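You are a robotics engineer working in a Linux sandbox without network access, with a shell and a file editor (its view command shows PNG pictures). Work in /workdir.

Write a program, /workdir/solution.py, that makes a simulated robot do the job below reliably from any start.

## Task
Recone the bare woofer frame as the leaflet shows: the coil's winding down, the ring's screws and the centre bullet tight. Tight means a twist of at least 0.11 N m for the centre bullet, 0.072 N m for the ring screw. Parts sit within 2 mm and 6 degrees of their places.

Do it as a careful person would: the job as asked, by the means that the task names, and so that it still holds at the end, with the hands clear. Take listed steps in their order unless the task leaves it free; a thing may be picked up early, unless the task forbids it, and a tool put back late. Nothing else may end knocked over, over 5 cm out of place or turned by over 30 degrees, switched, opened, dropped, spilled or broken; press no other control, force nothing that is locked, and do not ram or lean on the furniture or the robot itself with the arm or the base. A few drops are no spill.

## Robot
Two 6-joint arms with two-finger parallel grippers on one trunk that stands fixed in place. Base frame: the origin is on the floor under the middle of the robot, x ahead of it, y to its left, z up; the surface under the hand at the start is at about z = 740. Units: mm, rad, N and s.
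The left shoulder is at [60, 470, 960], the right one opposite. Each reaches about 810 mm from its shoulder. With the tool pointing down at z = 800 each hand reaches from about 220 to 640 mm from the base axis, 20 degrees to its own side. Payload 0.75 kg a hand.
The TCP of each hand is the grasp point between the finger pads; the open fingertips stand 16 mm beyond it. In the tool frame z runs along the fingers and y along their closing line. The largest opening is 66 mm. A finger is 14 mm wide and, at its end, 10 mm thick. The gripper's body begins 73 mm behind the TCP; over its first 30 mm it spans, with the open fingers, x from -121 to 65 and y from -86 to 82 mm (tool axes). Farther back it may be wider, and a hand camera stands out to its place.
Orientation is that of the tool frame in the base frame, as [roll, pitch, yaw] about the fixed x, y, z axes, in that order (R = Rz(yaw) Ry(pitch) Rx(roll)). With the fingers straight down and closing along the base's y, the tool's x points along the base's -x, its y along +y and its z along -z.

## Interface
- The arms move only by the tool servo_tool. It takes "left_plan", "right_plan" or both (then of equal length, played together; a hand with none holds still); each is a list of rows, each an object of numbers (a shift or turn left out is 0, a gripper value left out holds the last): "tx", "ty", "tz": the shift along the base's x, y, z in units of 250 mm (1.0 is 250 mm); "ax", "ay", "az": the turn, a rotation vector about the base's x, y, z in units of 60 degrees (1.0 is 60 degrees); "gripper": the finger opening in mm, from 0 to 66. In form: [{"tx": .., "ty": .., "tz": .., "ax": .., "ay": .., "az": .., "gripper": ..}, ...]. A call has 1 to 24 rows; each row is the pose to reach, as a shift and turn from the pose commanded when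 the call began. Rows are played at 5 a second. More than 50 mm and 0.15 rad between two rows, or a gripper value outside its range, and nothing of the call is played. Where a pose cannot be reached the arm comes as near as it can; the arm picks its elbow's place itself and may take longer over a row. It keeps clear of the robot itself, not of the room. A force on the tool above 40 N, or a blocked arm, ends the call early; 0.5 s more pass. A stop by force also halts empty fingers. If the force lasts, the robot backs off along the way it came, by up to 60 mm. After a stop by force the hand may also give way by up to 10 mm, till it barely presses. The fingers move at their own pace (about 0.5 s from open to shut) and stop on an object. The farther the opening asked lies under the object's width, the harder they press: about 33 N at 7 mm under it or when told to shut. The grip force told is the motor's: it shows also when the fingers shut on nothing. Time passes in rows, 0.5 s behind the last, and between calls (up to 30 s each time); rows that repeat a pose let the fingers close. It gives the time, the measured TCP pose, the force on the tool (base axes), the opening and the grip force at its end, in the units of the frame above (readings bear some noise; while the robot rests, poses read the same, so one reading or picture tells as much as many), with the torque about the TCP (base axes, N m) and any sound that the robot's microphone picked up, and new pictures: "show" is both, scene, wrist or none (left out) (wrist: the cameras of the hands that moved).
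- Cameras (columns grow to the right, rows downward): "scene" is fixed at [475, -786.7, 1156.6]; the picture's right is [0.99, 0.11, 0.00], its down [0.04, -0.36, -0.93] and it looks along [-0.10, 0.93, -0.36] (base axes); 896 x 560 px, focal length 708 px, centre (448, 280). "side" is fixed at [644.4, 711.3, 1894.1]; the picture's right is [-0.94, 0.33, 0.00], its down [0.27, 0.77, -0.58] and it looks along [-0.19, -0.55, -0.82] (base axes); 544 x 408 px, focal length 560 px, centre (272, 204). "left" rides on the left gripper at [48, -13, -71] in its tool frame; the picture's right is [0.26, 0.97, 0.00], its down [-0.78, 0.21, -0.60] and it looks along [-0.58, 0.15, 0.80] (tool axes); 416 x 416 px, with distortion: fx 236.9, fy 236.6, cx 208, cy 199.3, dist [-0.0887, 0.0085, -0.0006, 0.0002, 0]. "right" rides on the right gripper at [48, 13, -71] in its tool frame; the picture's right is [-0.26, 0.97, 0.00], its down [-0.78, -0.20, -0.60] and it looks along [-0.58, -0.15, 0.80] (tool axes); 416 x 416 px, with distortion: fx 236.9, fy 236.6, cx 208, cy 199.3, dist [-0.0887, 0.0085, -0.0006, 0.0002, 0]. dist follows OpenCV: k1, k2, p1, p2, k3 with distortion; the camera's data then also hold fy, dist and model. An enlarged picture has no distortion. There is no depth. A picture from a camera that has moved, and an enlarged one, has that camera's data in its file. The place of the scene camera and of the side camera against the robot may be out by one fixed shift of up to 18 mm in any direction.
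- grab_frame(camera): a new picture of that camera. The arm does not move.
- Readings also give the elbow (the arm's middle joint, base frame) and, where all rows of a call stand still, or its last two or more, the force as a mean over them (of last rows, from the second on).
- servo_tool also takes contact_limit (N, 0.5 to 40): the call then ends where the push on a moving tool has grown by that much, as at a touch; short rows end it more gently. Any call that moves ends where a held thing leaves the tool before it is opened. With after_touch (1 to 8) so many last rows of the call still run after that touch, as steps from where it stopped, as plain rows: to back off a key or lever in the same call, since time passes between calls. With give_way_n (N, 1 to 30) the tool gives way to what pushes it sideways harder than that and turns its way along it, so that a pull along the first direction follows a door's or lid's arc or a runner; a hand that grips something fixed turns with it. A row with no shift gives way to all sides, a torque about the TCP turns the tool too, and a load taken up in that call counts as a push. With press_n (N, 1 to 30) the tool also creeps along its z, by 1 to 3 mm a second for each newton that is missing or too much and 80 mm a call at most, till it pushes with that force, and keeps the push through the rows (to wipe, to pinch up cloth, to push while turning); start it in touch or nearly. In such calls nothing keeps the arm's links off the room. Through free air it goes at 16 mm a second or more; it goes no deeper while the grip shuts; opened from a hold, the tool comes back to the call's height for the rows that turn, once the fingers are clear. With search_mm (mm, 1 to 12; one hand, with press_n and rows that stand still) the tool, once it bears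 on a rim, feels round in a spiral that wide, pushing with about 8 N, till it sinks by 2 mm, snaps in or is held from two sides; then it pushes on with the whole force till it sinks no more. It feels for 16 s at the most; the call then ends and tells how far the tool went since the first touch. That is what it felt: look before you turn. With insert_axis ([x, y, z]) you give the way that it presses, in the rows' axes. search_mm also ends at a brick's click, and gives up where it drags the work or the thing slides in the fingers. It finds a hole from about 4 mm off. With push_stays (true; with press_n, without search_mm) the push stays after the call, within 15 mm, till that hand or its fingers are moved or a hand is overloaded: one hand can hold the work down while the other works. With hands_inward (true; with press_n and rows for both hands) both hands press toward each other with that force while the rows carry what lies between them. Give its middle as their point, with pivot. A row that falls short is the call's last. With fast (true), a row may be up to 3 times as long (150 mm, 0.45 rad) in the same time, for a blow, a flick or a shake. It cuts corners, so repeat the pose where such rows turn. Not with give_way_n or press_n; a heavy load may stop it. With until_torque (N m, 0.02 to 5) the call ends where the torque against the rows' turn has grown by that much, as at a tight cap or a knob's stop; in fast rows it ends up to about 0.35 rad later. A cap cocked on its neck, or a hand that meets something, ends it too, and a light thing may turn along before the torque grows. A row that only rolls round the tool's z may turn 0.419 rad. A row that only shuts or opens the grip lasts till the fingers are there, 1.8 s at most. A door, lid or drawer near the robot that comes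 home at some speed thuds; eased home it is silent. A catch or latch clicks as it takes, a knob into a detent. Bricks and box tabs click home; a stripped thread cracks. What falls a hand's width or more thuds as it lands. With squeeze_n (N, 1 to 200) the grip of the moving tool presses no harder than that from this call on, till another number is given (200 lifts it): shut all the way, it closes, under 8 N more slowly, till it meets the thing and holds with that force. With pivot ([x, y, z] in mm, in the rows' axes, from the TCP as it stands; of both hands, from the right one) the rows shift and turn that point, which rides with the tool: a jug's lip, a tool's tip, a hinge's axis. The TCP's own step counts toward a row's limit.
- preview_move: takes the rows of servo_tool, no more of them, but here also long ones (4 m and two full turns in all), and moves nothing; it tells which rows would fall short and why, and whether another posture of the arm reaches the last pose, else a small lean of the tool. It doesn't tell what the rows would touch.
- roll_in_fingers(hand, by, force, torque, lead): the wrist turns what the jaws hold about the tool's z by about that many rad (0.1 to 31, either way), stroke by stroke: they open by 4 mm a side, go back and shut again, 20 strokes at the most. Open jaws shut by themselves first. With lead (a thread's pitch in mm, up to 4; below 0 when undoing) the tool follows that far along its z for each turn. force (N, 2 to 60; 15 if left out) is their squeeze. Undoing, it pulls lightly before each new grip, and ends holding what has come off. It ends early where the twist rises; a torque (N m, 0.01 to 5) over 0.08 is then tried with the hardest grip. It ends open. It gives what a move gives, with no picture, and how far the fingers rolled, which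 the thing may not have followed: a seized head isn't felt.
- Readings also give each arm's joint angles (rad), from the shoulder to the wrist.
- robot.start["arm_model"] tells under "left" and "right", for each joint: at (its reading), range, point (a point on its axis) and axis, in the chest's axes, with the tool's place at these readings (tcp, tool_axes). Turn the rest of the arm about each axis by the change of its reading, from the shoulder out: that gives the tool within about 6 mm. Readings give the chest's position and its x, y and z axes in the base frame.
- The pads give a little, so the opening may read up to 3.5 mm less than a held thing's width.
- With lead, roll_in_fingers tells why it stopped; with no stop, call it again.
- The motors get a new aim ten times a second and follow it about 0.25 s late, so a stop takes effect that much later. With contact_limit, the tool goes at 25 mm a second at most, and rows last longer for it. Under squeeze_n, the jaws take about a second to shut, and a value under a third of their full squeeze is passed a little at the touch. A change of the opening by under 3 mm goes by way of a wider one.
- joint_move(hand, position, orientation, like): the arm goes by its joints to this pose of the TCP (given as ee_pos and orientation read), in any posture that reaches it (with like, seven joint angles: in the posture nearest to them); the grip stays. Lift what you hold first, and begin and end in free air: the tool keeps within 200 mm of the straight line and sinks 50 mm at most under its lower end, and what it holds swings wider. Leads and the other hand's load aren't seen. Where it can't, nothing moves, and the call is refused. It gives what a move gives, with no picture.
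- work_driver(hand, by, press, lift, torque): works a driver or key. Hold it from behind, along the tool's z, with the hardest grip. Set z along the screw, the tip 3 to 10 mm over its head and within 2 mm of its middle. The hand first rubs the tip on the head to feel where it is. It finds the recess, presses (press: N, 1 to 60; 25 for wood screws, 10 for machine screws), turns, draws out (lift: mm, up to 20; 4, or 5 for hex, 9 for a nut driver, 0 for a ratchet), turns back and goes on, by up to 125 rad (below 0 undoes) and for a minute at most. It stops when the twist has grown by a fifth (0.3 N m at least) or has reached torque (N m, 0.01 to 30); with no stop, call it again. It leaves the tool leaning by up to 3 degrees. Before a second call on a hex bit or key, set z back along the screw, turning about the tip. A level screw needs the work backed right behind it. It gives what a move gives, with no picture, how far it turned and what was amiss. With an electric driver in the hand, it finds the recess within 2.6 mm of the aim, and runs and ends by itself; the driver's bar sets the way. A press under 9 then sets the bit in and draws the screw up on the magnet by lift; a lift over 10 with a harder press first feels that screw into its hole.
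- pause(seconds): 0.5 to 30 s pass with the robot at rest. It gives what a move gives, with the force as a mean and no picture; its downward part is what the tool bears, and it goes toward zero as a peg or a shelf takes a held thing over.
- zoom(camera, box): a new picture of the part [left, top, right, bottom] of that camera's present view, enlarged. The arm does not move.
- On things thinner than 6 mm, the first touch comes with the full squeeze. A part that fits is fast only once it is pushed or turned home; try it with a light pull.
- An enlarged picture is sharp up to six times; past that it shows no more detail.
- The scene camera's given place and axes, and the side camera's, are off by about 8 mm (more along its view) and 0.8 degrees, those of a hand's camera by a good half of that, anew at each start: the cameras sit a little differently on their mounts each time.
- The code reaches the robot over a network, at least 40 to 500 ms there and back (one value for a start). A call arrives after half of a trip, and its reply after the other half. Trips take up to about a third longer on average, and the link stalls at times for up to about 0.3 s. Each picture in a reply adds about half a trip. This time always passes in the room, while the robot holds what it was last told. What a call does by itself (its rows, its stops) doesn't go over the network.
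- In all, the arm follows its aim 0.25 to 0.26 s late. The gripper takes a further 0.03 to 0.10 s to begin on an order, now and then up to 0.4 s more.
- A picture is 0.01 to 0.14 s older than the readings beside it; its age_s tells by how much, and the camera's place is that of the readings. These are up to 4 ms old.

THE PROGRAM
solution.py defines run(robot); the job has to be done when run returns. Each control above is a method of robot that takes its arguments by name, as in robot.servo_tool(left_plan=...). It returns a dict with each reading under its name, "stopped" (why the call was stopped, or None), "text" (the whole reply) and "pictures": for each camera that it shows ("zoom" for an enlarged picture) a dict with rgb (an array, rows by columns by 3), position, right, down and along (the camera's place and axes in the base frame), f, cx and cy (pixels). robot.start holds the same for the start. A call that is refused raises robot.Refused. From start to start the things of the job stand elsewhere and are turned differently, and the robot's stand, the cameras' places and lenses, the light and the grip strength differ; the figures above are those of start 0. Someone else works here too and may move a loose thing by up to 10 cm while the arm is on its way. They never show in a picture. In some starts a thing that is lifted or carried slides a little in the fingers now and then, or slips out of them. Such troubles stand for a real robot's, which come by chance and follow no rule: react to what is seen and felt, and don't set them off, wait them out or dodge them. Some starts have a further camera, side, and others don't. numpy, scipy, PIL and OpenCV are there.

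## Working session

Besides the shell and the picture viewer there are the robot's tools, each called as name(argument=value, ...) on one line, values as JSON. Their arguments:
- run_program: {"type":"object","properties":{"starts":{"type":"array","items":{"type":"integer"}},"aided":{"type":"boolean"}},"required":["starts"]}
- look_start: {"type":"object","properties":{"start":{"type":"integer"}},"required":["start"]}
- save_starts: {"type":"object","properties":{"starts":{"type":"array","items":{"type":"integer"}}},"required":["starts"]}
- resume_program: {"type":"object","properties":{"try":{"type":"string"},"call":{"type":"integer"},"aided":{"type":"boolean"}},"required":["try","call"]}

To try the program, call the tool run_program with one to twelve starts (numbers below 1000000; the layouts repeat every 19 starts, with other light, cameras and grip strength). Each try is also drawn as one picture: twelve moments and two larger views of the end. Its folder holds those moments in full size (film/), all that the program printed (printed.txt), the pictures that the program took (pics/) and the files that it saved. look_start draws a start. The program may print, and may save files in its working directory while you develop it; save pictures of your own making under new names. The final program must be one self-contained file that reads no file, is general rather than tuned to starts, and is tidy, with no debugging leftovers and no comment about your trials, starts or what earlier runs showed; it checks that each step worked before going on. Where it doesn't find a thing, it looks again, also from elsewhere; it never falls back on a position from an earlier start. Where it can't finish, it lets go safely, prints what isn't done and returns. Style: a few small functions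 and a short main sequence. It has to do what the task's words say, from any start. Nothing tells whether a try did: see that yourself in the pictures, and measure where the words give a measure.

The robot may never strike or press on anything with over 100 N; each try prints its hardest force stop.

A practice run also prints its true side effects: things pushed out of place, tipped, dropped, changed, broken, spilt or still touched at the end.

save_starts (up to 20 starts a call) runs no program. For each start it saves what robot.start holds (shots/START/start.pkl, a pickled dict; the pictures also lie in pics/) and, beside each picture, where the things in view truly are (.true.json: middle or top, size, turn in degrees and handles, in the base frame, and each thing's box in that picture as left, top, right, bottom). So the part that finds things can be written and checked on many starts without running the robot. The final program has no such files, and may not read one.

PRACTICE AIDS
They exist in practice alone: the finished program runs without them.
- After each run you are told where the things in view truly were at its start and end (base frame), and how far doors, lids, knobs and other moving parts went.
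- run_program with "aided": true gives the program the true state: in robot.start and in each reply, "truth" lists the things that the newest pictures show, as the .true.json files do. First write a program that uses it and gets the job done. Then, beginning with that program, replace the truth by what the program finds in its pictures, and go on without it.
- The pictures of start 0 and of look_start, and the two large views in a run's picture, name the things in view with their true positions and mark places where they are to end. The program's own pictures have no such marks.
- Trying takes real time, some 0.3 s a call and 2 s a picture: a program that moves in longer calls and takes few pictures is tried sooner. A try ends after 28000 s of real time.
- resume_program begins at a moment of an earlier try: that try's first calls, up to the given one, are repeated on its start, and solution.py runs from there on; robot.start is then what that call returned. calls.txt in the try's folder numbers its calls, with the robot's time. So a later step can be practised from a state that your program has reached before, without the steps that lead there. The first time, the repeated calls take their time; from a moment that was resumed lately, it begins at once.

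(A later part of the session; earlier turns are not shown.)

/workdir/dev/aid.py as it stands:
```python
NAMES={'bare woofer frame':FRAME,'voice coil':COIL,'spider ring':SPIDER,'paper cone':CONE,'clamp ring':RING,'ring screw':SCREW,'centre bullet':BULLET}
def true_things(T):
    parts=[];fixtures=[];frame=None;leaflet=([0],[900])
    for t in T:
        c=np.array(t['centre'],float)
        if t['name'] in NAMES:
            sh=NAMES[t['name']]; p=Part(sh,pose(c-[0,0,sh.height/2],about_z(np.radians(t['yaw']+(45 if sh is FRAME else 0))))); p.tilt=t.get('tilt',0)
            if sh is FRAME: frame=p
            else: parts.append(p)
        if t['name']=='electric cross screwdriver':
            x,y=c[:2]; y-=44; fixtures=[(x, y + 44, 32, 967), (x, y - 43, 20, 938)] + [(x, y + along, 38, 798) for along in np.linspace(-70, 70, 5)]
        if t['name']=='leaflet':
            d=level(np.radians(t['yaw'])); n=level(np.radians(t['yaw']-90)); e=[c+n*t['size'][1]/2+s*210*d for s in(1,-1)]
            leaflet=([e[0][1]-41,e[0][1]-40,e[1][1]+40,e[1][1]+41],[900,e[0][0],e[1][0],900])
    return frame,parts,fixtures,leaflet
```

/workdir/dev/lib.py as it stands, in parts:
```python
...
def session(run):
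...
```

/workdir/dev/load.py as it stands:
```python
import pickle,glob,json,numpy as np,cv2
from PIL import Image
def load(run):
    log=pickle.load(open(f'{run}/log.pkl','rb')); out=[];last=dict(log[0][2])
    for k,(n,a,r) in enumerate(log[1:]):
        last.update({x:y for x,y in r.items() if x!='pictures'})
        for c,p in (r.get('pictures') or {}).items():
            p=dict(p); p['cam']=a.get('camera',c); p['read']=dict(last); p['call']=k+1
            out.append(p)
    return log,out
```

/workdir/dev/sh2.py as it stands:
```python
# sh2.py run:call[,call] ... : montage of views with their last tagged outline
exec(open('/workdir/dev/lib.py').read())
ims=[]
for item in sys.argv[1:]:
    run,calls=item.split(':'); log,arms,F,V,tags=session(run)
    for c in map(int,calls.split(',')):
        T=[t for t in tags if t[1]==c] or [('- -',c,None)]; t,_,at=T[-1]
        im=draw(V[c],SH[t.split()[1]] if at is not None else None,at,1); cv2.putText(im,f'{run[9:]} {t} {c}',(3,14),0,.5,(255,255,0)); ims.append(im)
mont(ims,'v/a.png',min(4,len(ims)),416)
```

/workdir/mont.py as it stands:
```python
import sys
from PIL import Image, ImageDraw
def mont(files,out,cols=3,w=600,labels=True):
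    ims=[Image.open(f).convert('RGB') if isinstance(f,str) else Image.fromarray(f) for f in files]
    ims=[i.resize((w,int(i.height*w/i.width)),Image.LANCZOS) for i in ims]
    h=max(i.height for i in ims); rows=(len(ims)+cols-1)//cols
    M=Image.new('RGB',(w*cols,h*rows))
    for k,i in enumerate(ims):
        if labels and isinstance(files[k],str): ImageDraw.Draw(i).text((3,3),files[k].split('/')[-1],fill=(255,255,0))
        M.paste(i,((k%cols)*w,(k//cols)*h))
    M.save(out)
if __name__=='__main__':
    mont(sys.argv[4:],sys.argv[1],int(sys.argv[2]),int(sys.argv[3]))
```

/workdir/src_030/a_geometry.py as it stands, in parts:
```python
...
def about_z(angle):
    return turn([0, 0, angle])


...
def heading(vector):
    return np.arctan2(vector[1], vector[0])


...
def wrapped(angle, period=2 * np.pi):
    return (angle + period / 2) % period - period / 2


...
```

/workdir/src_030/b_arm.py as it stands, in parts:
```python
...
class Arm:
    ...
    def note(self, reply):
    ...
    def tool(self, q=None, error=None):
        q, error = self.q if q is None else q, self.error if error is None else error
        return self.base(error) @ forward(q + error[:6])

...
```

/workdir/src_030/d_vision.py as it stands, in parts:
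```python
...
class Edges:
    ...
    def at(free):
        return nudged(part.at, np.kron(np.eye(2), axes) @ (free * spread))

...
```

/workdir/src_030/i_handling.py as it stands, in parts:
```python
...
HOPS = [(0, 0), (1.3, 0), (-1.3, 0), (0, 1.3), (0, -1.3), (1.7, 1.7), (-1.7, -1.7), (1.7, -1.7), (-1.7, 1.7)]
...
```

```bash
cd /workdir && grep -n "tighten" runs/030_start54/out.txt | head -20; awk '/^> tighten/{n++} n>=1' runs/030_start54/out.txt | grep -v "fit \|ST turned" | cut -c1-190 | sed -n '1,22p;62,110p'; cat dev/q34.py
```

```text
382:> tighten 567 t 880.9 w 1399 cpu 121 screw [-68.   0.  73.] t0
396:< TROUBLE tighten the fingers missed the screw
397:> tighten 599 t 933.4 w 1513 cpu 123 screw [-68.   0.  73.] t0
471:> tighten 686 t 1067.6 w 1891 cpu 125 screw [ -0. -68.  73.] t0
479:< TROUBLE tighten the fingers missed the screw
480:> tighten 708 t 1105.3 w 1920 cpu 126 screw [ -0. -68.  73.] t0
488:< TROUBLE tighten the fingers missed the screw
489:> tighten 727 t 1128.7 w 1940 cpu 127 screw [ -0. -68.  73.] t0
497:< TROUBLE tighten the fingers missed the screw
498:> tighten 746 t 1151.8 w 1964 cpu 128 screw [ -0. -68.  73.] t0
506:< TROUBLE tighten the fingers missed the screw
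> tighten 567 t 880.9 w 1399 cpu 121 screw [-68.   0.  73.] t0
> take_stance 567 t 880.9 w 1399 cpu 121 screw [-68.   0.  73.] t0
      h 578 4 [ 0.17 -1.04  7.54] -> [-0.03  0.46  6.06] 0.3 [ 3. 15. -7. -3.  5.]
< take_stance left z 815.5 sweep 3.6 span 508 tilt 0
      h 583 4 [0.07 0.26 5.96] -> [ 0.18 -0.14  4.86] 0.3 [-2. 17.  3.  2.  1.]
    grip 587 7.6 25.7
    roll 588 3.6 3.592 {} tw -0.02  [348.65  57.9  819.87] [-6.3  9.1  0.8] 8.1
    roll 590 -3.59 -3.58 {} tw 0.05  [346.33  59.33 820.83] [-8.7 11.9 -1.2] 15.0
      h 591 4 [-1.62  1.76  5.8 ] -> [-2.72  3.76  6.24] 2.0 [-0. 11. -0.  3.  0.]
    grip 595 0.0 20.0
< TROUBLE tighten the fingers missed the screw
> tighten 599 t 933.4 w 1513 cpu 123 screw [-68.   0.  73.] t0
> take_stance 599 t 933.4 w 1513 cpu 123 screw [-68.   0.  73.] t0
      h 605 4 [ 0.37 -0.9   8.83] -> [ 0.06 -0.1   7.65] 0.4 [ 2.  9.  4. -2. -5.]
< take_stance left z 815.5 sweep 3.6 span 503 tilt 0
      h 610 4 [0.17 0.31 7.92] -> [0.27 0.1  5.82] 0.4 [ 0. 12.  1. -1. -4.]
    grip 614 7.5 25.9
    roll 615 3.6 3.587 {} tw -0.02  [345.56  61.12 820.35] [-4.5  6.1  3. ] 7.6
    roll 617 -3.59 -3.562 {} tw 0.05  [344.81  61.89 819.67] [-7.   8.8  1.8] 14.7
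      h 618 4 [-0.23  0.6   5.11] -> [0.27 0.1  3.01] 0.1 [-1. 12.  2.  3.  1.]
    grip 622 7.9 26.1
    roll 623 3.6 3.583 {} tw -0.04  [345.29  61.59 817.17] [ 1.4 -1.8  2. ] 7.9
      h 673 1 [-0.23 -0.7   2.47] -> [-0.03 -0.6   2.47] 0.2 [ 3.  6.  5. -2. -0.]
    grip 674 7.8 25.9
    !! 675 ['stopped in row 4 (left hand): the torque grew by the amount asked; the commanded pose is now the measured one']
    roll 675 3.6 0.137 {'until_torque': 0.03} tw 0.02 STOP [344.72  61.01 812.97] [ 4.7 -5.7  2.5] 7.9
    roll 677 2.4 2.384 {} tw -0.11  [345.22  61.62 812.88] [-4.9  5.7  2.3] 7.8
> sighted 682 t 1067.6 w 1888 cpu 125 left screw
< sighted screw [344.2  61.5 808.1] t3
> tighten 686 t 1067.6 w 1891 cpu 125 screw [ -0. -68.  73.] t0
> take_stance 686 t 1067.6 w 1891 cpu 125 screw [ -0. -68.  73.] t0
      h 695 4 [ 2.09 -0.14  9.16] -> [ 0.4  -0.86  7.76] 0.2 [ 0. 19. -6. -1.  5.]
< take_stance right z 815.5 sweep 3.6 span 536 tilt 0
      h 700 4 [ 0.5  -0.75  7.76] -> [ 0.2  -0.46  6.76] 0.2 [-1. 13.  2. -0. -5.]
    grip 704 0.0 18.0
< TROUBLE tighten the fingers missed the screw
> tighten 708 t 1105.3 w 1920 cpu 126 screw [ -0. -68.  73.] t0
> take_stance 708 t 1105.3 w 1920 cpu 126 screw [ -0. -68.  73.] t0
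      h 714 4 [ 1.56  0.72 11.15] -> [ 0.76  0.33 11.35] 0.8 [ 0.  9. -6. -0. -1.]
< take_stance right z 815.5 sweep 3.6 span 535 tilt 1
      h 719 4 [ 0.76  0.53 11.35] -> [ 0.56 -0.08 10.76] 0.6 [ 1. 17.  0. -0. -5.]
    grip 723 0.0 20.1
< TROUBLE tighten the fingers missed the screw
> tighten 727 t 1128.7 w 1940 cpu 127 screw [ -0. -68.  73.] t0
> take_stance 727 t 1128.7 w 1940 cpu 127 screw [ -0. -68.  73.] t0
      h 733 4 [ 1.15  0.76 10.75] -> [ 0.56 -0.05  9.36] 0.5 [ 1. 11.  4.  0. -1.]
< take_stance right z 815.5 sweep 3.6 span 536 tilt 0
      h 738 4 [ 0.07 -0.76  8.16] -> [ 0.57 -0.16  7.66] 0.2 [ 1. 17.  2. -1.  1.]
    grip 742 0.1 20.0
< TROUBLE tighten the fingers missed the screw
> tighten 746 t 1151.8 w 1964 cpu 128 screw [ -0. -68.  73.] t0
> take_stance 746 t 1151.8 w 1964 cpu 128 screw [ -0. -68.  73.] t0
      h 752 4 [ 1.39  1.   11.95] -> [ 0.3   0.39 11.25] 0.7 [-2. 16. -1.  0.  1.]
< take_stance right z 815.5 sweep 3.6 span 536 tilt 0
      h 757 4 [-0.   -0.71 10.36] -> [ 0.   -0.52  9.56] 0.3 [-0. 14.  1. -1. -4.]
    grip 761 0.0 20.1
< TROUBLE tighten the fingers missed the screw
END t 1183.9 w 1993
# per-call tip position in radial/tangential/z during tightening
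exec(open('/workdir/dev/lib.py').read())
import re
run=sys.argv[1]; log,arms,F,V,tags=session(run); txt=open(f'/workdir/runs/{run}/out.txt').read()
starts=[int(x) for x in re.findall(r'> take_stance (\d+)',txt)]; c0=starts[int(sys.argv[2])]; ref=None
for c in range(c0+4,c0+int(sys.argv[3])):
    n,k,r=log[c]
    if n=='grab_frame':
        T=r.get('truth',[]); print('          F',[(t['centre'],t['yaw']) for t in T if 'woofer' in t['name']]); continue
    if n=='zoom': continue
    a=arms['left' if 'left_plan' in k or k.get('hand')=='left' else 'right']; a.note(r); rows=k.get(a.name+'_plan',[{}]); last=np.array([rows[-1].get(x,0) for x in('tx','ty','tz','ax','ay','az')])*ROW_UNITS
    tip=placed(a.tool(),[0,0,16]); Rz=about_z(heading(tip-a.shoulder))
    if ref is None or len(rows)>3 and norm(last[:3])>10: ref=tip*[1,1,0]+[0,0,800]
    print(c,n[:5],len(rows),(last[:3]@Rz).round(1),last[5].round(1),'g',rows[-1].get('gripper'),'|',((tip-ref)@Rz).round(1),'lean',np.degrees(a.tool()[:3,2]@Rz)[:2].round(1),'q',(a.q*1000).round().astype(int)[:5],'lag',(a.lag*1000).round().astype(int)[:5],'F',(a.force@Rz).round().astype(int),a.opening,'STOP'*bool(r['stopped']))
```

```bash
cd /workdir && awk '/^> plan/{n++} n>=5' runs/030_start48/out.txt | grep -v "^      c\|recognise" | cut -c1-170 | sed -n '1,95p'
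```

```text
> plan 413 t 617.4 w 987 cpu 64
< plan left screw [453.5 151.  749. ] t0 tilt 0 span 511 place 1
> pick 413 t 617.4 w 997 cpu 73 left screw [453.5 151.  749. ] t0
  fit pick screw [418] [-0.13 -0.14  0.  ] [0.  0.  0.2] 0.86 at [453.4 150.9 749. ] true [455.0, 150.0, 749.0] y104 t0
  fit pick screw [420] [-0.13 -0.37  0.  ] [ 0.  0. -0.] 0.88 at [453.2 150.5 749. ] true [455.0, 150.0, 749.0] y104 t0
    grip 426 7.8 21.1
    grip 427 7.8 21.4
  fit gauge_grip screw [429] [0. 0. 0.] [0. 0. 0.] 0.0 at [456.7 148.5 781.5] true [459.0, 147.0, 782.0] y104 t2
> insert 430 t 655.1 w 1040 cpu 74 left
  fit watch_woofer/s frame [433] [0.06 0.05 0.  ] [ 0.   0.  -0.2] 0.64 at [374.9  24.8 779. ] true [377.0, 22.0, 776.0] y-87 t0
  fit watch_woofer frame [433, 434] [-0.03 -0.07  0.  ] [ 0.   0.  -0.5] 0.45 at [374.5  23.4 779. ] true [377.0, 22.0, 776.0] y-87 t0
  fit gauge_grip screw [435] [ 0.05 -0.44  0.  ] [-1.7 -1.4  0. ] 0.79 at [420.8  74.1 848.6] true [423.0, 73.0, 848.0] y52 t2
  fit gauge_grip screw [437] [-0.03  0.4   0.01] [ 0.7  0.1 -0. ] 0.68 at [420.1  74.6 837. ] true [423.0, 73.0, 836.0] y52 t3
> lower 446 t 674.1 w 1073 cpu 75 left
< lower -0.55
> sighted 457 t 688.4 w 1102 cpu 75 left screw
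  fit watch_woofer/s frame [457] [ 0.07 -0.01  0.  ] [ 0.   0.  -0.9] 0.63 at [376.4  21.1 779. ] true [379.0, 19.0, 776.0] y-90 t0
  fit watch_woofer frame [457, 458] [-0.36 -0.91  0.  ] [0.  0.  0.1] 0.66 at [376.   20.2 779. ] true [379.0, 19.0, 776.0] y-90 t0
  fit sighted screw [459, 460] [-0.49  3.71 -6.39] [-0.8  0.3  0. ] 0.31 at [423.6  72.2 806.6] true [423.0, 72.0, 816.0] y39 t73
> examine 461 t 688.4 w 1107 cpu 76 screw [424.  68. 804.]
< examine None
< sighted None
> gather 475 t 717.8 w 1140 cpu 79 screw
> examine 493 t 756.4 w 1186 cpu 82 screw [564. 450. 740.]
< examine None
> examine 508 t 791.0 w 1231 cpu 90 screw [ 606. -520.  740.]
< examine None
> examine 525 t 834.4 w 1288 cpu 97 screw [632. -98. 740.]
< examine None
> examine 525 t 834.4 w 1295 cpu 102 screw [424. -28. 804.]
< examine None
> examine 541 t 882.0 w 1345 cpu 106 screw [424.  68. 804.]
< examine screw [410.1  64.4 822.7] t2
> plan 557 t 916.2 w 1376 cpu 108
< plan left screw [410.1  64.4 822.7] t2 tilt 0 span 545 place 1
> pick 557 t 916.2 w 1384 cpu 116 left screw [410.1  64.4 822.7] t2
  fit pick screw [559] [-1.09 -3.89  0.  ] [0.  0.  0.2] 0.55 at [409.   60.5 822.7] true [423.0, 72.0, 816.0] y39 t73
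  fit pick screw [561] [ 2.19 -3.98  0.  ] [ 0.  -0.  -0.2] 0.59 at [411.2  56.5 822.7] true [423.0, 72.0, 816.0] y39 t73
    grip 567 0.1 15.4
    grip 568 0.1 16.0
< TROUBLE pick the fingers missed the screw
> gather 572 t 944.8 w 1407 cpu 116 screw
> examine 592 t 984.5 w 1501 cpu 118 screw [554. 452. 740.]
< examine None
> examine 608 t 1017.1 w 1531 cpu 123 screw [ 604. -521.  740.]
< examine None
> examine 626 t 1058.8 w 1569 cpu 128 screw [ 630. -101.  740.]
< examine None
> examine 626 t 1058.8 w 1573 cpu 131 screw [424. -28. 804.]
< examine None
> examine 643 t 1107.3 w 1613 cpu 135 screw [424.  68. 804.]
< examine screw [417.3  78.  809.1] t2
> plan 661 t 1148.6 w 1649 cpu 138
< plan right screw [ 419.  -243.5  749. ] t0 tilt 0 span 424 place 3
> pick 661 t 1148.6 w 1659 cpu 146 right screw [ 419.  -243.5  749. ] t0
  fit pick screw [666] [-0.7  1.   0. ] [0.  0.  0.2] 0.82 at [ 418.3 -242.5  749. ] true [421.0, -244.0, 749.0] y-151 t0
  fit pick screw [668] [-0.02  0.12  0.  ] [0.  0.  0.1] 0.88 at [ 418.3 -242.4  749. ] true [421.0, -244.0, 749.0] y-151 t0
    grip 674 8.1 21.6
    grip 675 8.1 20.9
  fit gauge_grip screw [677] [0.42 0.72 0.01] [ 2.  -2.2  0. ] 0.78 at [ 417.1 -242.   778.4] true [420.0, -244.0, 778.0] y-151 t2
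> insert 678 t 1183.3 w 1688 cpu 146 right
  fit watch_woofer/s frame [681] [ 0.06 -0.07  0.  ] [ 0.   0.  -0.2] 0.59 at [376.4  19.2 779. ] true [379.0, 19.0, 776.0] y-90 t0
  fit watch_woofer frame [681, 682] [0.04 0.09 0.  ] [ 0.   0.  -0.2] 0.63 at [376.1  20.3 779. ] true [379.0, 19.0, 776.0] y-90 t0
  fit gauge_grip screw [683] [ 0.02 -0.39  0.01] [-0.   0.2 -0. ] 0.93 at [326.4 -28.8 852.5] true [330.0, -30.0, 852.0] y-157 t1
  fit gauge_grip screw [685] [ 0.2   0.15 -0.  ] [ 0.2  0.  -0. ] 0.94 at [329.5 -24.8 844.6] true [332.0, -26.0, 844.0] y-157 t1
> lower 694 t 1202.8 w 1715 cpu 147 right
< lower -0.59
> sighted 704 t 1215.7 w 1737 cpu 148 right screw
  fit watch_woofer/s frame [704] [ 0.05 -0.01  0.  ] [ 0.   0.  -0.8] 0.58 at [376.8  19.6 779. ] true [379.0, 20.0, 776.0] y-90 t0
  fit watch_woofer frame [704, 705] [0.4  0.44 0.  ] [ 0.   0.  -0.5] 0.57 at [376.5  20.7 779. ] true [379.0, 20.0, 776.0] y-90 t0
  fit sighted screw [706, 707] [-0.65  0.73  0.01] [ 0.9 -0.1 -0. ] 0.75 at [328. -27. 813.] true [331.0, -29.0, 813.0] y-158 t0
< sighted screw [328. -27. 813.] t1
> plan 708 t 1215.7 w 1742 cpu 148
< plan left screw [417.3  78.  809.1] t2 tilt 0 span 532 place 1
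> pick 708 t 1215.7 w 1747 cpu 153 left screw [417.3  78.  809.1] t2
  fit pick screw [713] [ 0.03 -0.14  0.  ] [-0. -0. -0.] 0.74 at [417.3  77.9 809.1] true [423.0, 72.0, 816.0] y39 t73
  fit pick screw [715] [ 0.32 -0.01  0.  ] [0.  0.  0.2] 0.72 at [417.7  77.9 809.1] true [423.0, 72.0, 816.0] y39 t73
    grip 722 7.9 21.1
    grip 723 7.9 20.9
  fit gauge_grip screw [725] [0. 0. 0.] [0. 0. 0.] 0.0 at [416.1  79.9 837. ] true [422.0, 75.0, 846.0] y49 t65
> insert 726 t 1251.0 w 1788 cpu 154 left
  fit watch_woofer/s frame [728] [ 0.02 -0.01  0.  ] [ 0.   0.  -0.1] 0.62 at [376.7  21.7 779. ] true [379.0, 20.0, 776.0] y-90 t0
  fit watch_woofer frame [728, 729] [-0.25  0.39  0.  ] [0.  0.  0.1] 0.6 at [376.2  21.1 779. ] true [379.0, 20.0, 776.0] y-90 t0
  fit gauge_grip screw [730] [-1.14 -1.6   0.01] [ 0.8 -0.9  0. ] 0.7 at [423.   66.2 847.8] true [422.0, 64.0, 856.0] y-55 t63
  fit gauge_grip screw [732] [0. 0. 0.] [0. 0. 0.] 0.0 at [423.2  69.7 831.8] true [423.0, 67.0, 839.0] y-55 t65
> lower 741 t 1269.7 w 1814 cpu 155 left
< lower -4.02
  fit watch_woofer/s frame [749] [0.04 0.06 0.  ] [ 0.   0.  -0.1] 0.61 at [376.6  22.7 779. ] true [379.0, 20.0, 776.0] y-90 t0
  fit watch_woofer frame [749, 750] [-0.58 -1.19  0.  ] [0.  0.  0.1] 0.45 at [376.   21.5 779. ] true [379.0, 20.0, 776.0] y-90 t0
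  fit gauge_grip screw [751] [ 0.07  0.02 -0.  ] [ 1.1 -0.4 -0. ] 0.68 at [423.7  69.4 846.3] true [423.0, 68.0, 854.0] y-55 t64
  fit gauge_grip screw [753] [0. 0. 0.] [0. 0. 0.] 0.0 at [425.   68.  836.9] true [425.0, 66.0, 845.0] y-54 t65
> lower 763 t 1292.8 w 1849 cpu 156 left
< lower -3.85
  fit watch_woofer/s frame [770] [0.03 0.06 0.  ] [ 0.   0.  -0.1] 0.61 at [376.7  22.9 779. ] true [379.0, 20.0, 776.0] y-90 t0
  fit watch_woofer frame [770, 771] [-0.03  0.04  0.  ] [0. 0. 0.] 0.44 at [376.7  23.  779. ] true [379.0, 20.0, 776.0] y-90 t0
```

```bash
cd /workdir && awk '/^> plan/{n++} n>=5' runs/030_start48/out.txt | cut -c1-170 | sed -n '14,36p'; python3 dev/sh2.py 030_start48:429,433,434,435,437,457,458,460
```

```text
> insert 430 t 655.1 w 1040 cpu 74 left
  fit watch_woofer/s frame [433] [0.06 0.05 0.  ] [ 0.   0.  -0.2] 0.64 at [374.9  24.8 779. ] true [377.0, 22.0, 776.0] y-87 t0
  fit watch_woofer frame [433, 434] [-0.03 -0.07  0.  ] [ 0.   0.  -0.5] 0.45 at [374.5  23.4 779. ] true [377.0, 22.0, 776.0] y-87 t0
  fit gauge_grip screw [435] [ 0.05 -0.44  0.  ] [-1.7 -1.4  0. ] 0.79 at [420.8  74.1 848.6] true [423.0, 73.0, 848.0] y52 t2
  fit gauge_grip screw [437] [-0.03  0.4   0.01] [ 0.7  0.1 -0. ] 0.68 at [420.1  74.6 837. ] true [423.0, 73.0, 836.0] y52 t3
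      c g 438 [ 0.11 -0.34  6.31] 0.6 [ 5.4 -5.1  5.5]
      c g 439 [-1.    0.39  1.5 ] 0.9 [-2.5  1.6  3.8]
      c g 440 [-1.3   0.84 -1.  ] 1.1 [-9.4 10.2  1.9]
      c g 441 [-1.3   0.74 -1.2 ] 1.1 [-9.6 10.1  1.9]
      c g 442 [-0.89  0.43 -2.51] 1.2 [-14.   15.7   0. ]
      c g 443 [ 0.48 -0.33 -2.64] 0.8 [-1.8  1.8  3.6]
      c g 444 [ 0.48 -0.22 -2.84] 0.8 [-1.4  1.3  2.4]
      c g 445 [ 0.48 -0.22 -2.94] 0.8 [-2.4  1.6  2.2]
> lower 446 t 674.1 w 1073 cpu 75 left
      c l 446 [-0.18 -0.74  7.52] 0.9 [ 6.7 -8.   5.6]
      c l 447 [-0.85  0.63  4.12] 1.3 [-8.1  8.9  1.8]
      c l 448 [ 0.2  -0.83  3.97] 0.8 [ 3.  -3.6  4.7]
      c l 449 [0.21 0.09 1.81] 0.8 [-2.1  2.5  3. ]
      c l 450 [0.3  0.   0.62] 0.8 [ 5.3 -4.2  5.2]
      c l 451 [ 0.1   0.12 -0.39] 0.9 [-1.7  3.   7.1]
      c l 452 [ 0.11 -0.   -0.46] 0.9 [-8.   8.4  6.9]
      c l 453 [ 0.31 -0.   -0.55] 0.8 [ 6.  -5.8 14.1]
< lower -0.55
```

View /workdir/v/a.png

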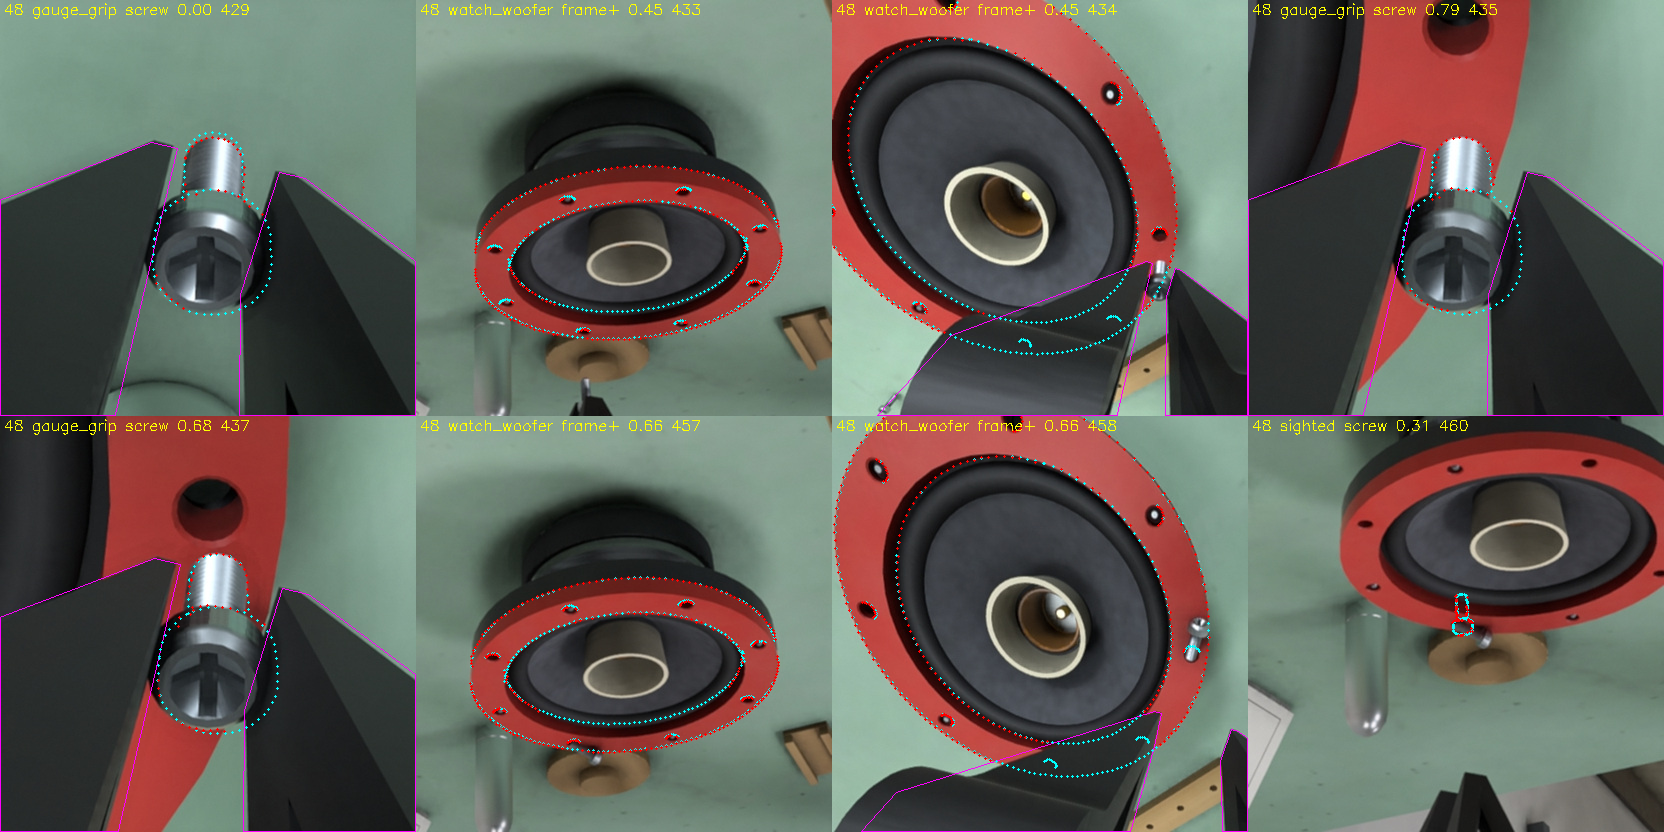

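```bash
cd /workdir && for r in 49 48 41 51; do echo == $r; grep "^< plan\|TROUBLE\|^< lower\|^< sighted\|^< examine [a-z]\|^> set_down" runs/030_start$r/out.txt | cut -c1-100 | tr '\n' '|' | sed 's/< lower//g; s/|< plan/\n plan/g'; echo; done
```

```text
== 49
< plan left coil [416.7 179.8 760. ] t0 tilt 0 span 465 place 0| 13.31| 14.27| 0.28|< sighted coil [340.5  54.2 771.9] t1
 plan left spider [279.8 273.  754. ] t0 tilt 8 span 317 place 0| 0.91|< sighted spider [341.6  53.2 777.9] t0
 plan left cone [430.6 289.6 755.2] t4 tilt 0 span 409 place 0| 1.28|< sighted cone [342.1  53.1 796.5] t0
 plan right ring [ 318.9 -138.8  744. ] t0 tilt 0 span 409 place 0|< TROUBLE pick the ring is no longer under the hand|< examine ring [ 369.4 -159.6  744.3] t0
 plan right ring [ 369.4 -159.6  744.3] t0 tilt 0 span 459 place 0| 4.44|< examine ring [344.9  60.1 816.6] t0|< sighted ring [344.9  60.1 816.6] t0
 plan left ring [344.9  60.1 816.6] t0 tilt 0 span 546 place 0|< TROUBLE pick the ring slipped out of the fingers|< examine ring [349.1  55.7 816.5] t0
 plan left ring [349.1  55.7 816.5] t0 tilt 0 span 499 place 0| 5.1| 5.67| 4.79|< examine ring [342.9  49.9 816.4] t0|< sighted ring [342.9  49.9 816.4] t0
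 plan left ring [342.9  49.9 816.4] t0 tilt 0 span 483 place 0| 4.72|< examine ring [345.   49.5 816.6] t0|< sighted ring [345.   49.5 816.6] t0
 plan left ring [345.   49.5 816.6] t0 tilt 0 span 484 place 0| 4.91|< sighted ring [341.4  53.5 809.5] t0
 plan left screw [485. 193. 749.] t0 tilt 0 span 512 place 2| 8.77| 8.74| -2.92| -3.1| -2.75| -2.53| -2.82| -2.83| -2.57|< TROUBLE insert the screw does not go down to its seat|> set_down 883 t 1451.3 w 2184 cpu 133 left screw [486.3 193.4 749. ] t0| -3.68
 plan left screw [486.3 193.4 749. ] t0 tilt 0 span 512 place 2|< TROUBLE pick the screw is not as it was|< examine screw [474.8 197.8 743.5] t80
 plan right screw [ 299. -242.  749.] t0 tilt 8 span 354 place 3| -0.07|< sighted screw [294.6   5.4 812.5] t1
 plan right screw [537.5  -5.  749. ] t0 tilt 32 span 557 place 1| 11.15| 12.03| 3.91| 3.68| 1.3|< sighted None|< examine screw [384.8  96.2 810.1] t0
 plan left screw [384.8  96.2 810.1] t0 tilt 0 span 503 place 2| 0.21|< sighted None|< examine screw [293.5 103.6 809.7] t2
 plan left screw [293.5 103.6 809.7] t2 tilt 0 span 447 place 1| -3.83| -3.37| -3.46| -3.16| -3.37| -3.09| -3.19| -3.26| -3.23|< TROUBLE insert the screw does not go down to its seat
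 plan left screw [444.5  65.5 749. ] t0 tilt 8 span 537 place 0|< TROUBLE pick the fingers missed the screw|< examine screw [444.2  67.3 749.3] t1|
== 48
< plan left coil [315.6 400.7 760. ] t0 tilt 0 span 271 place 0| 13.72| 14.52| 0.52|< sighted coil [373.7  23.8 772.2] t1
 plan left spider [333.8 281.5 754. ] t0 tilt 0 span 337 place 0| 16.26| 0.57|< sighted spider [373.9  22.5 778.3] t0
 plan left cone [463.4 281.7 756.9] t13 tilt 0 span 420 place 0| 7.25| 2.87| 0.41|< sighted cone [374.2  22.6 797.1] t0
 plan right ring [ 358.1 -157.8  744. ] t0 tilt 0 span 491 place 0| 2.5|< sighted ring [374.7  23.7 809.7] t0
 plan left screw [453.5 151.  749. ] t0 tilt 0 span 511 place 1| -0.55|< sighted None|< examine screw [410.1  64.4 822.7] t2
 plan left screw [410.1  64.4 822.7] t2 tilt 0 span 545 place 1|< TROUBLE pick the fingers missed the screw|< examine screw [417.3  78.  809.1] t2
 plan right screw [ 419.  -243.5  749. ] t0 tilt 0 span 424 place 3| -0.59|< sighted screw [328. -27. 813.] t1
 plan left screw [417.3  78.  809.1] t2 tilt 0 span 532 place 1| -4.02| -3.85| -3.13| -3.34| -3.44| -3.49| -3.0| -3.51| -3.52|< TROUBLE insert the screw does not go down to its seat|< examine screw [409.5  55.3 824. ] t1
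 plan left screw [409.5  55.3 824. ] t1 tilt 0 span 551 place 1|< TROUBLE pick the fingers missed the screw
 plan right screw [477.5 -69.5 749. ] t0 tilt 8 span 550 place 0| -0.37|< sighted screw [423.8 -26.9 812.7] t2|< examine screw [423.6 -27.1 812.7] t1
 plan right screw [ 468.5 -126.5  749. ] t0 tilt 16 span 570 place 1| -0.67|< sighted screw [329.1  70.  812.7] t4|< examine screw [424.8  74.2 809.4] t3
 plan left screw [424.8  74.2 809.4] t3 tilt 0 span 539 place 0| -3.83| -3.83| -4.01| -3.75| -3.26| -3.79| -3.14| -3.83| -3.93|< TROUBLE insert the screw does not go down to its seat|< examine screw [422.4  75.2 810.2] t3
 plan left screw [422.4  75.2 810.2] t3 tilt 0 span 533 place 0| -3.01| -3.1| -2.91| -2.95| -2.69| -3.08| -2.72| -3.03| -3.09|< TROUBLE insert the screw does not go down to its seat|< examine screw [518.2  40.8 743.4] t80|< TROUBLE plan no arm can take the screw to its place|< examine screw [518.6  41.2 744.4] t80
 plan left screw [518.6  41.2 744.4] t80 tilt 60 span 556 place 0|< TROUBLE pick the screw is not as it was|< examine screw [518.   40.8 742.9] t79|< TROUBLE plan no arm can take the screw to its place|< examine screw [518.1  40.8 743.7] t79
 plan left screw [518.1  40.8 743.7] t79 tilt 60 span 558 place 0|
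== 41
< plan left coil [352.4 321.  760. ] t0 tilt 16 span 278 place 0| -0.11|< sighted coil [398.9 -36.8 771.6] t1
 plan left spider [335.4 219.2 754. ] t0 tilt 16 span 323 place 0| 0.57|< sighted spider [399.7 -38.4 777.6] t0
 plan left cone [509.3 279.9 753.3] t1 tilt 16 span 431 place 0| -0.31|< sighted cone [400.  -39.2 796.2] t0
 plan right ring [ 405.  -262.1  744. ] t0 tilt 0 span 410 place 0| 3.2|< sighted ring [399.1 -38.5 809.3] t0
 plan left screw [333.5 119.5 749. ] t0 tilt 0 span 450 place 2|< TROUBLE pick the screw is no longer under the hand|< examine screw [ 437.4 -301.4  743.6] t81
 plan left screw [506.  79. 749.] t0 tilt 16 span 547 place 1|< TROUBLE pick the screw is not as it was|< examine screw [506.8  81.6 748.9] t1
 plan left screw [567.5 128.5 749. ] t0 tilt 16 span 560 place 1| 10.9| 2.21|< sighted screw [442.6  14.4 812.4] t2
 plan left screw [506.8  81.6 748.9] t1 tilt 8 span 571 place 1| -0.15|< sighted screw [346.8   3.2 812.6] t2
 plan right screw [ 431. -308.  749.] t0 tilt 8 span 386 place 0|< TROUBLE pick the fingers missed the screw|< examine screw [299.8 159.5 743.1] t79
 plan right screw [ 437.4 -301.4  743.6] t81 tilt 30 span 449 place 1| 9.6| 0.95|< sighted screw [357.3 -88.9 812.8] t2|< TROUBLE plan no arm can take the screw to its place|< examine screw [299.8 160.1 742.4] t75|< TROUBLE plan no arm can take the screw to its place|< examine screw [299.8 160.2 742.8] t75|< TROUBLE plan no arm can take the screw to its place|< examine screw [299.9 159.4 743.1] t79|< TROUBLE plan no arm can take the screw to its place|< examine screw [300.2 159.9 743.4] t80|< TROUBLE plan no arm can take the screw to its place|< examine screw [299.9 160.4 742.6] t73|< TROUBLE plan no arm can take the screw to its place|
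== 51
< plan left coil [353.   98.8 760. ] t0 tilt 16 span 417 place 0| 14.52| 14.27| 0.44|< sighted coil [390.2 -25.7 772. ] t2
 plan left spider [345.  220.9 754. ] t0 tilt 16 span 324 place 0| 0.67|< sighted spider [390.  -26.6 778.1] t0
 plan left cone [492.7 226.5 758.7] t14 tilt 16 span 430 place 0| 1.3|< sighted cone [390.1 -26.1 796.9] t0
 plan right ring [ 350.4 -227.8  744. ] t0 tilt 0 span 365 place 0| 3.75|< examine ring [395.6 -20.2 816.5] t0|< sighted ring [395.6 -20.2 816.5] t0
 plan right ring [395.6 -20.2 816.5] t0 tilt 0 span 516 place 0| 4.35|< examine ring [393.4 -21.3 816.5] t0|< sighted ring [393.4 -21.3 816.5] t0
 plan right ring [393.4 -21.3 816.5] t0 tilt 0 span 559 place 0| 4.32|< examine ring [394.3 -19.9 816.5] t0|< sighted ring [394.3 -19.9 816.5] t0
 plan right ring [394.3 -19.9 816.5] t0 tilt 0 span 535 place 0| 1.97|< sighted ring [390.2 -25.1 809.4] t0
 plan right screw [ 317. -128.  749.] t0 tilt 0 span 429 place 3| -0.5|< sighted screw [435.6 -74.6 812.7] t1
 plan right screw [ 449. -224.  749.] t0 tilt 0 span 459 place 2| -0.6|< sighted screw [340.  -68.  812.4] t1
 plan left screw [624.5  92.5 749. ] t0 tilt 32 span 569 place 0| -0.4|< sighted screw [442.3  21.1 812.7] t1
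 plan left screw [699.5 131.5 749. ] t0 tilt 50 span 569 place 0|< TROUBLE pick the screw is not as it was|< examine screw [ 590.1 -167.4  749.4] t2
 plan right screw [ 590.1 -167.4  749.4] t2 tilt 50 span 578 place 0| -0.44|< sighted screw [345.8  28.8 812.8] t2|< sighted screw [338.7 -67.3 807.9] t1|< TROUBLE tighten the fingers missed the screw|< sighted screw [345.3  27.2 807.7] t2|< sighted screw [436.2 -76.  807.9] t1|< sighted screw [430.5  38.1 808. ] t2
 plan left bullet [626.  22. 777.] t0 tilt 50 span 562 place 0|< TROUBLE pick the bullet is not as it was|< examine bullet [624.9  20.9 778.9] t0
 plan left bullet [624.9  20.9 778.9] t0 tilt 50 span 558 place 0| 8.97| 23.4| 22.46| 6.34| 22.18| 2.22|< examine bullet [378.4  -4.4 808.5] t1|< sighted bullet [378.4  -4.4 808.5] t1|< examine bullet [376.1  -4.6 804.8] t1|< sighted bullet [376.1  -4.6 804.8] t1|
```

```bash
cd /workdir && for r in 38 39 42 43 44 52 54 55; do echo == $r; grep "^< plan\|TROUBLE pick\|^< lower\|^< examine [a-z]\|^> set_down\|sighted None" runs/030_start$r/out.txt | sed 's/\[[^]]*\]//; s/span.*//; s/< plan//; s/< lower/:/; s/  */ /g' | tr '\n' '|' | sed 's/|:/ :/g'; echo; done
```

```text
== 38
 left coil t0 tilt 8  : 14.3 : 13.21 : 12.77 : 13.78 : 12.74 : 14.04 : 14.31 : 14.49 : 0.42| left spider t0 tilt 8  : 0.81| left cone t1 tilt 8  : 1.08| right ring t0 tilt 0  : 1.9| right screw t0 tilt 0  : -0.39| left screw t0 tilt 16  : -1.06| right screw t0 tilt 15  : -1.16| right screw t0 tilt 32  : -0.51| right bullet t0 tilt 60 |> set_down 1126 t 1580.9 w 2991 cpu 136 right bullet t0|> set_down 1129 t 1585.6 w 2998 cpu 137 right bullet t0 : 5.57| right bullet t0 tilt 60 |< TROUBLE pick the right arm was stopped on its way: stopped in row 2 (right hand): the force on the tool passed its limit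 at 40 N (the readings are from after the stop); the commanded pose is now the measured one|< examine bullet t4| right bullet t4 tilt 60 |> set_down 1210 t 1728.4 w 3166 cpu 167 right bullet t0|> set_down 1213 t 1733.1 w 3173 cpu 168 right bullet t4|< examine bullet t2|
== 39
 left coil t0 tilt 0  : 0.94| left spider t0 tilt 0  : 1.2| left cone t1 tilt 0  : 1.12| right ring t0 tilt 0  : 4.71| left screw t0 tilt 0 |< TROUBLE pick the screw is not as it was|< examine screw t2| left screw t0 tilt 0  : -0.9| right screw t0 tilt 8  : -0.24| left screw t2 tilt 8  : -0.85| left screw t0 tilt 24  : -1.05|< examine screw t1| left bullet t0 tilt 50  : 0.36|
== 42
 left coil t0 tilt 8  : 13.26 : 13.42 : 13.21 : 0.41| left spider t0 tilt 8  : 16.31 : 0.75| left cone t16 tilt 24  : 1.08| right ring t0 tilt 0  : 2.34| left screw t0 tilt 0  : -0.34| right screw t0 tilt 0  : -0.55| right screw t0 tilt 16  : -0.75| right screw t0 tilt 50  : -0.9| left bullet t0 tilt 32  : 0.92|< examine bullet t1|
== 43
 left coil t0 tilt 0  : 0.63| left spider t0 tilt 0  : 0.45| left cone t1 tilt 0  : 1.02| right ring t0 tilt 0  : 4.08| right screw t0 tilt 0  : -0.5| left screw t0 tilt 24  : 0.29| right screw t0 tilt 16 |< TROUBLE pick the fingers missed the screw|< examine screw t0| right screw t0 tilt 16  : -0.91| left screw t0 tilt 8 |< TROUBLE pick the fingers missed the screw|< examine screw t1| right screw t1 tilt 32  : -0.75| left bullet t0 tilt 24  : 0.49|< examine bullet t1|
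== 44
 right coil t0 tilt 8  : -0.09| right spider t0 tilt 24  : 0.25| left cone t4 tilt 8 |> set_down 225 t 437.9 w 610 cpu 58 left cone t0 : 0.63| right cone t0 tilt 24  : 0.56| right ring t0 tilt 0  : 1.59| right screw t0 tilt 24  : -0.7| right screw t0 tilt 8  : -0.29| right screw t0 tilt 32  : 0.41| right screw t0 tilt 16  : -0.9|< examine screw t1| right bullet t0 tilt 24  : 1.12|
== 52
 left coil t0 tilt 8  : 13.19 : 13.24 : 12.76 : 0.1| left spider t0 tilt 8  : 0.82| left cone t13 tilt 8  : 0.28| right ring t0 tilt 0  : 3.64| right screw t0 tilt 0  : -0.24| right screw t0 tilt 0 |< TROUBLE pick the fingers missed the screw| left screw t0 tilt 0  : -0.13|< examine screw t81| left screw t0 tilt 16  : -0.36| right screw t81 tilt 80 |> set_down 653 t 1061.6 w 1573 cpu 127 right screw t81 : -3.81| right screw t81 tilt 40  : 2.02| left bullet t0 tilt 24  : 22.11 : 22.78 : 1.07|
== 54
 left coil t0 tilt 0  : 0.33| left spider t0 tilt 8  : 0.11| left cone t1 tilt 8  : 0.49| right ring t0 tilt 0  : 2.56| left screw t0 tilt 0  : 8.5 : -0.63| right screw t0 tilt 0  : -0.68| left screw t0 tilt 0  : -0.54| right screw t0 tilt 24 |< TROUBLE pick the screw is not as it was|< examine screw t1| right screw t1 tilt 16  : -0.05|
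== 55
 right coil t0 tilt 32  : 12.04 : 13.3 : -0.58| left spider t0 tilt 16  : 0.29| left cone t14 tilt 16  : 2.13| right ring t0 tilt 0  : 3.35| right screw t0 tilt 0  : -0.69| right screw t0 tilt 8  : -1.12| right screw t0 tilt 32  : 0.43| left screw t0 tilt 0  : -0.24| right bullet t0 tilt 8  : 0.78|< examine bullet t1|
```

```bash
cd /workdir && cat > dev/q43.py <<'EOF'
# per hop: error of woofer fit and of gauge against the truth, in the hand's level axes; and the outcome
exec(open('/workdir/dev/lib.py').read())
import re
def nums(s): return np.array([float(x) for x in re.findall(r'-?[\d.]+',s)])
want=sys.argv[1]
for run in sys.argv[2:]:
    log,arms,F,V,tags=session(run); w=g=None; name=None
    for l in open(f'/workdir/runs/{run}/out.txt'):
        if l.startswith('< plan'): name=l.split()[3]; arm=arms[l.split()[2]]; hop=0
        if name!=want: continue
        m=re.match(r'  fit (\S+) (\w+) \[(.*?)\] .*\] ([\d.]+) at \[(.*?)\] true \[(.*?)\] y(-?\d+) t(\d+)',l)
        if m and m[1]=='watch_woofer': w=nums(m[5])-nums(m[6]); wq=m[4]; wy=float(m[7]); wat=[t[2] for t in tags if t[0].startswith('watch_woofer ') and t[1]==nums(m[3])[-1]][-1]
        if m and m[1]=='gauge_grip': g=nums(m[5])-nums(m[6]); gq=m[4]; c=int(nums(m[3])[0]); tt=m[8]; gy=float(m[7]); at=[t[2] for t in tags if t[1]==c][-1]
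        if l.startswith('< lower') and w is not None:
            arm.note(log[c-1][2] if 'left_ee_pos' in log[c-1][2] else V.P[c]['read']); Rz=about_z(heading(arm.tool()[:3,1])-np.pi/2)
            print(run[9:],arm.name[0],'hop',hop,'frame err',w[:2],wq,'yaw %.1f'%np.degrees(wrapped(heading(wat[:3,0])-np.radians(wy+45),np.pi/2)),'| part-frame err (hand axes)',((g-w*[1,1,0])@Rz).round(1),gq,'tilt',np.degrees(at[:3,2]@Rz)[:2].round(1),'true',tt,*(['yaw %.1f'%np.degrees(wrapped(heading(at[:3,0])-np.radians(gy),np.pi/4))] if want=='ring' else []),'| hop',(np.r_[HOPS[hop%9],0]@Rz)[:2].round(1),'->',l.split()[2],c); hop+=1
EOF
python3 dev/q43.py coil $(ls runs | grep ^030)
```

```text
38 l hop 0 frame err [-2.8  0.2] 0.84 yaw 0.6 | part-frame err (hand axes) [ 0.5 -0.2  0.5] 0.87 tilt [-0.8  0. ] true 0 | hop [0. 0.] -> 14.3 124
38 l hop 1 frame err [-2.7  0.3] 0.83 yaw 0.5 | part-frame err (hand axes) [ 0.3 -0.5  0.2] 0.89 tilt [-0.1  0.3] true 1 | hop [0.7 1.1] -> 13.21 141
38 l hop 2 frame err [-2.8  0. ] 0.82 yaw 0.5 | part-frame err (hand axes) [ 0.3 -0.3  0.9] 0.87 tilt [-0.7  0.4] true 0 | hop [-0.7 -1.1] -> 12.77 158
38 l hop 3 frame err [-2.6 -0.1] 0.81 yaw 0.5 | part-frame err (hand axes) [-0.7 -0.3  0.2] 0.91 tilt [-1.2 -0.1] true 0 | hop [-1.1  0.7] -> 13.78 183
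38 l hop 4 frame err [-2.7 -0.2] 0.82 yaw 0.5 | part-frame err (hand axes) [-0.3  0.1  0.2] 0.89 tilt [-0.2  0. ] true 1 | hop [ 1.1 -0.7] -> 12.74 198
38 l hop 5 frame err [-3.  -0.3] 0.82 yaw 0.5 | part-frame err (hand axes) [-0.2  0.6  0.1] 0.87 tilt [-0.9  0.4] true 0 | hop [-0.6  2.3] -> 14.04 220
38 l hop 6 frame err [-2.9 -0.5] 0.8 yaw 0.5 | part-frame err (hand axes) [ 0.1 -0.1  0.2] 0.86 tilt [-1.3  0.1] true 1 | hop [ 0.6 -2.3] -> 14.31 242
38 l hop 7 frame err [-3.1 -0.3] 0.77 yaw 0.5 | part-frame err (hand axes) [-0.6  0.1  0.7] 0.89 tilt [-0.8  0. ] true 0 | hop [2.3 0.6] -> 14.49 263
38 l hop 8 frame err [-2.9 -0.4] 0.81 yaw 0.5 | part-frame err (hand axes) [-0.3  0.1  0.3] 0.91 tilt [-0.7  0.2] true 0 | hop [-2.3 -0.5] -> 0.42 284
39 l hop 0 frame err [-5.1  0.1] 0.77 yaw 0.2 | part-frame err (hand axes) [-1.  -0.9  0.6] 0.84 tilt [-1.2  0.1] true 0 | hop [0. 0.] -> 0.94 133
41 l hop 0 frame err [ 3.3 -4.2] 0.77 yaw -0.8 | part-frame err (hand axes) [ 0.1 -0.1  0. ] 0.74 tilt [-0.7 -0.2] true 0 | hop [0. 0.] -> -0.11 128
42 l hop 0 frame err [ 1.6 -4.2] 0.87 yaw -0.4 | part-frame err (hand axes) [-0.4 -0.5  0.5] 0.85 tilt [-0.5 -0.1] true 0 | hop [0. 0.] -> 13.26 132
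42 l hop 1 frame err [ 0.6 -4.3] 0.88 yaw -0.4 | part-frame err (hand axes) [0.3 0.7 0.6] 0.87 tilt [-0.   0.2] true 1 | hop [0.8 1. ] -> 13.42 150
42 l hop 2 frame err [ 0.6 -4.3] 0.91 yaw -0.5 | part-frame err (hand axes) [0.4 0.  0.6] 0.87 tilt [-0.8  0.2] true 0 | hop [-0.8 -1. ] -> 13.21 171
42 l hop 3 frame err [ 0.6 -4.6] 0.93 yaw -0.5 | part-frame err (hand axes) [0.8 0.5 0.6] 0.84 tilt [-0.6  0. ] true 0 | hop [-1.   0.8] -> 0.41 187
43 l hop 0 frame err [4.3 4.7] 0.76 yaw 0.2 | part-frame err (hand axes) [ 0.6 -0.4  0.5] 0.95 tilt [-0.8 -0.1] true 0 | hop [0. 0.] -> 0.63 132
44 r hop 0 frame err [-2.7 -0.7] 0.82 yaw -0.2 | part-frame err (hand axes) [ 0.1 -0.6 -0.1] 0.75 tilt [-0.8 -0.2] true 0 | hop [0. 0.] -> -0.09 128
48 l hop 0 frame err [-3.1  1.4] 0.87 yaw -0.1 | part-frame err (hand axes) [-0.3 -0.1  1. ] 0.89 tilt [-1.4  0. ] true 0 | hop [0. 0.] -> 13.72 130
48 l hop 1 frame err [-3.   1.3] 0.86 yaw -0.1 | part-frame err (hand axes) [-1.1 -0.7  1.1] 0.87 tilt [-0.8  0.1] true 1 | hop [0.8 1. ] -> 14.52 146
48 l hop 2 frame err [-3.   1.4] 0.86 yaw -0.1 | part-frame err (hand axes) [-0.5 -0.1  0.6] 0.89 tilt [-0.4  0. ] true 1 | hop [-0.8 -1. ] -> 0.52 169
49 l hop 0 frame err [-2.   0.3] 0.88 yaw -0.3 | part-frame err (hand axes) [-0.7  0.4  1.2] 0.84 tilt [-1.7 -0.1] true 1 | hop [0. 0.] -> 13.31 130
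49 l hop 1 frame err [-2.   0.3] 0.88 yaw -0.3 | part-frame err (hand axes) [-0.7  0.2  1.3] 0.81 tilt [-0.8 -0.1] true 0 | hop [0.7 1.1] -> 14.27 150
49 l hop 2 frame err [-2.1  0.2] 0.86 yaw -0.3 | part-frame err (hand axes) [-0.2  0.   0.8] 0.79 tilt [-0.5 -0.3] true 1 | hop [-0.7 -1.1] -> 0.28 167
51 l hop 0 frame err [ 4.4 -3.3] 0.9 yaw -0.5 | part-frame err (hand axes) [-1.2 -0.6  0.3] 0.7 tilt [-2.3  0.3] true 1 | hop [0. 0.] -> 14.52 129
51 l hop 1 frame err [ 4.4 -3.3] 0.9 yaw -0.5 | part-frame err (hand axes) [-1.5  0.3  0.6] 0.74 tilt [-0.8  0.5] true 0 | hop [0.7 1.1] -> 14.27 144
51 l hop 2 frame err [ 4.4 -3.5] 0.89 yaw -0.4 | part-frame err (hand axes) [-1.4 -0.1  0.8] 0.7 tilt [-0.4  0.4] true 1 | hop [-0.7 -1.1] -> 0.44 166
52 l hop 0 frame err [ 5.3 -3.8] 0.87 yaw 0.0 | part-frame err (hand axes) [-1.  -0.9  0.7] 0.83 tilt [-0.4 -0.2] true 0 | hop [0. 0.] -> 13.19 131
52 l hop 1 frame err [ 5.3 -3.6] 0.82 yaw 0.0 | part-frame err (hand axes) [-0.2 -0.7  0.8] 0.9 tilt [-0.5 -0.4] true 1 | hop [0.7 1.1] -> 13.24 155
52 l hop 2 frame err [ 5.3 -3.8] 0.88 yaw 0.0 | part-frame err (hand axes) [-0.6  0.1  0.4] 0.82 tilt [-0.9 -0.2] true 0 | hop [-0.7 -1.1] -> 12.76 174
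52 l hop 3 frame err [ 5.4 -3.7] 0.87 yaw 0.0 | part-frame err (hand axes) [-0.5 -0.4  0.6] 0.87 tilt [-0.5  0.2] true 0 | hop [-1.1  0.7] -> 0.1 195
54 l hop 0 frame err [-2.2  1.3] 0.73 yaw 0.0 | part-frame err (hand axes) [-0.3  0.3  1.3] 0.92 tilt [-0.1  0. ] true 1 | hop [0. 0.] -> 0.33 135
55 r hop 0 frame err [1.7 1.1] 0.86 yaw -0.5 | part-frame err (hand axes) [0.1 0.2 0.3] 0.78 tilt [-0.4  0.3] true 0 | hop [0. 0.] -> 12.04 132
55 r hop 1 frame err [1.7 1.2] 0.86 yaw -0.5 | part-frame err (hand axes) [ 0.2 -0.3  0.1] 0.69 tilt [ 0.6 -0.1] true 1 | hop [ 0.7 -1.1] -> 13.3 151
55 r hop 2 frame err [1.8 1.2] 0.88 yaw -0.5 | part-frame err (hand axes) [-0.1  0.  -0.3] 0.7 tilt [0.6 0.5] true 1 | hop [-0.7  1.1] -> -0.58 175
```

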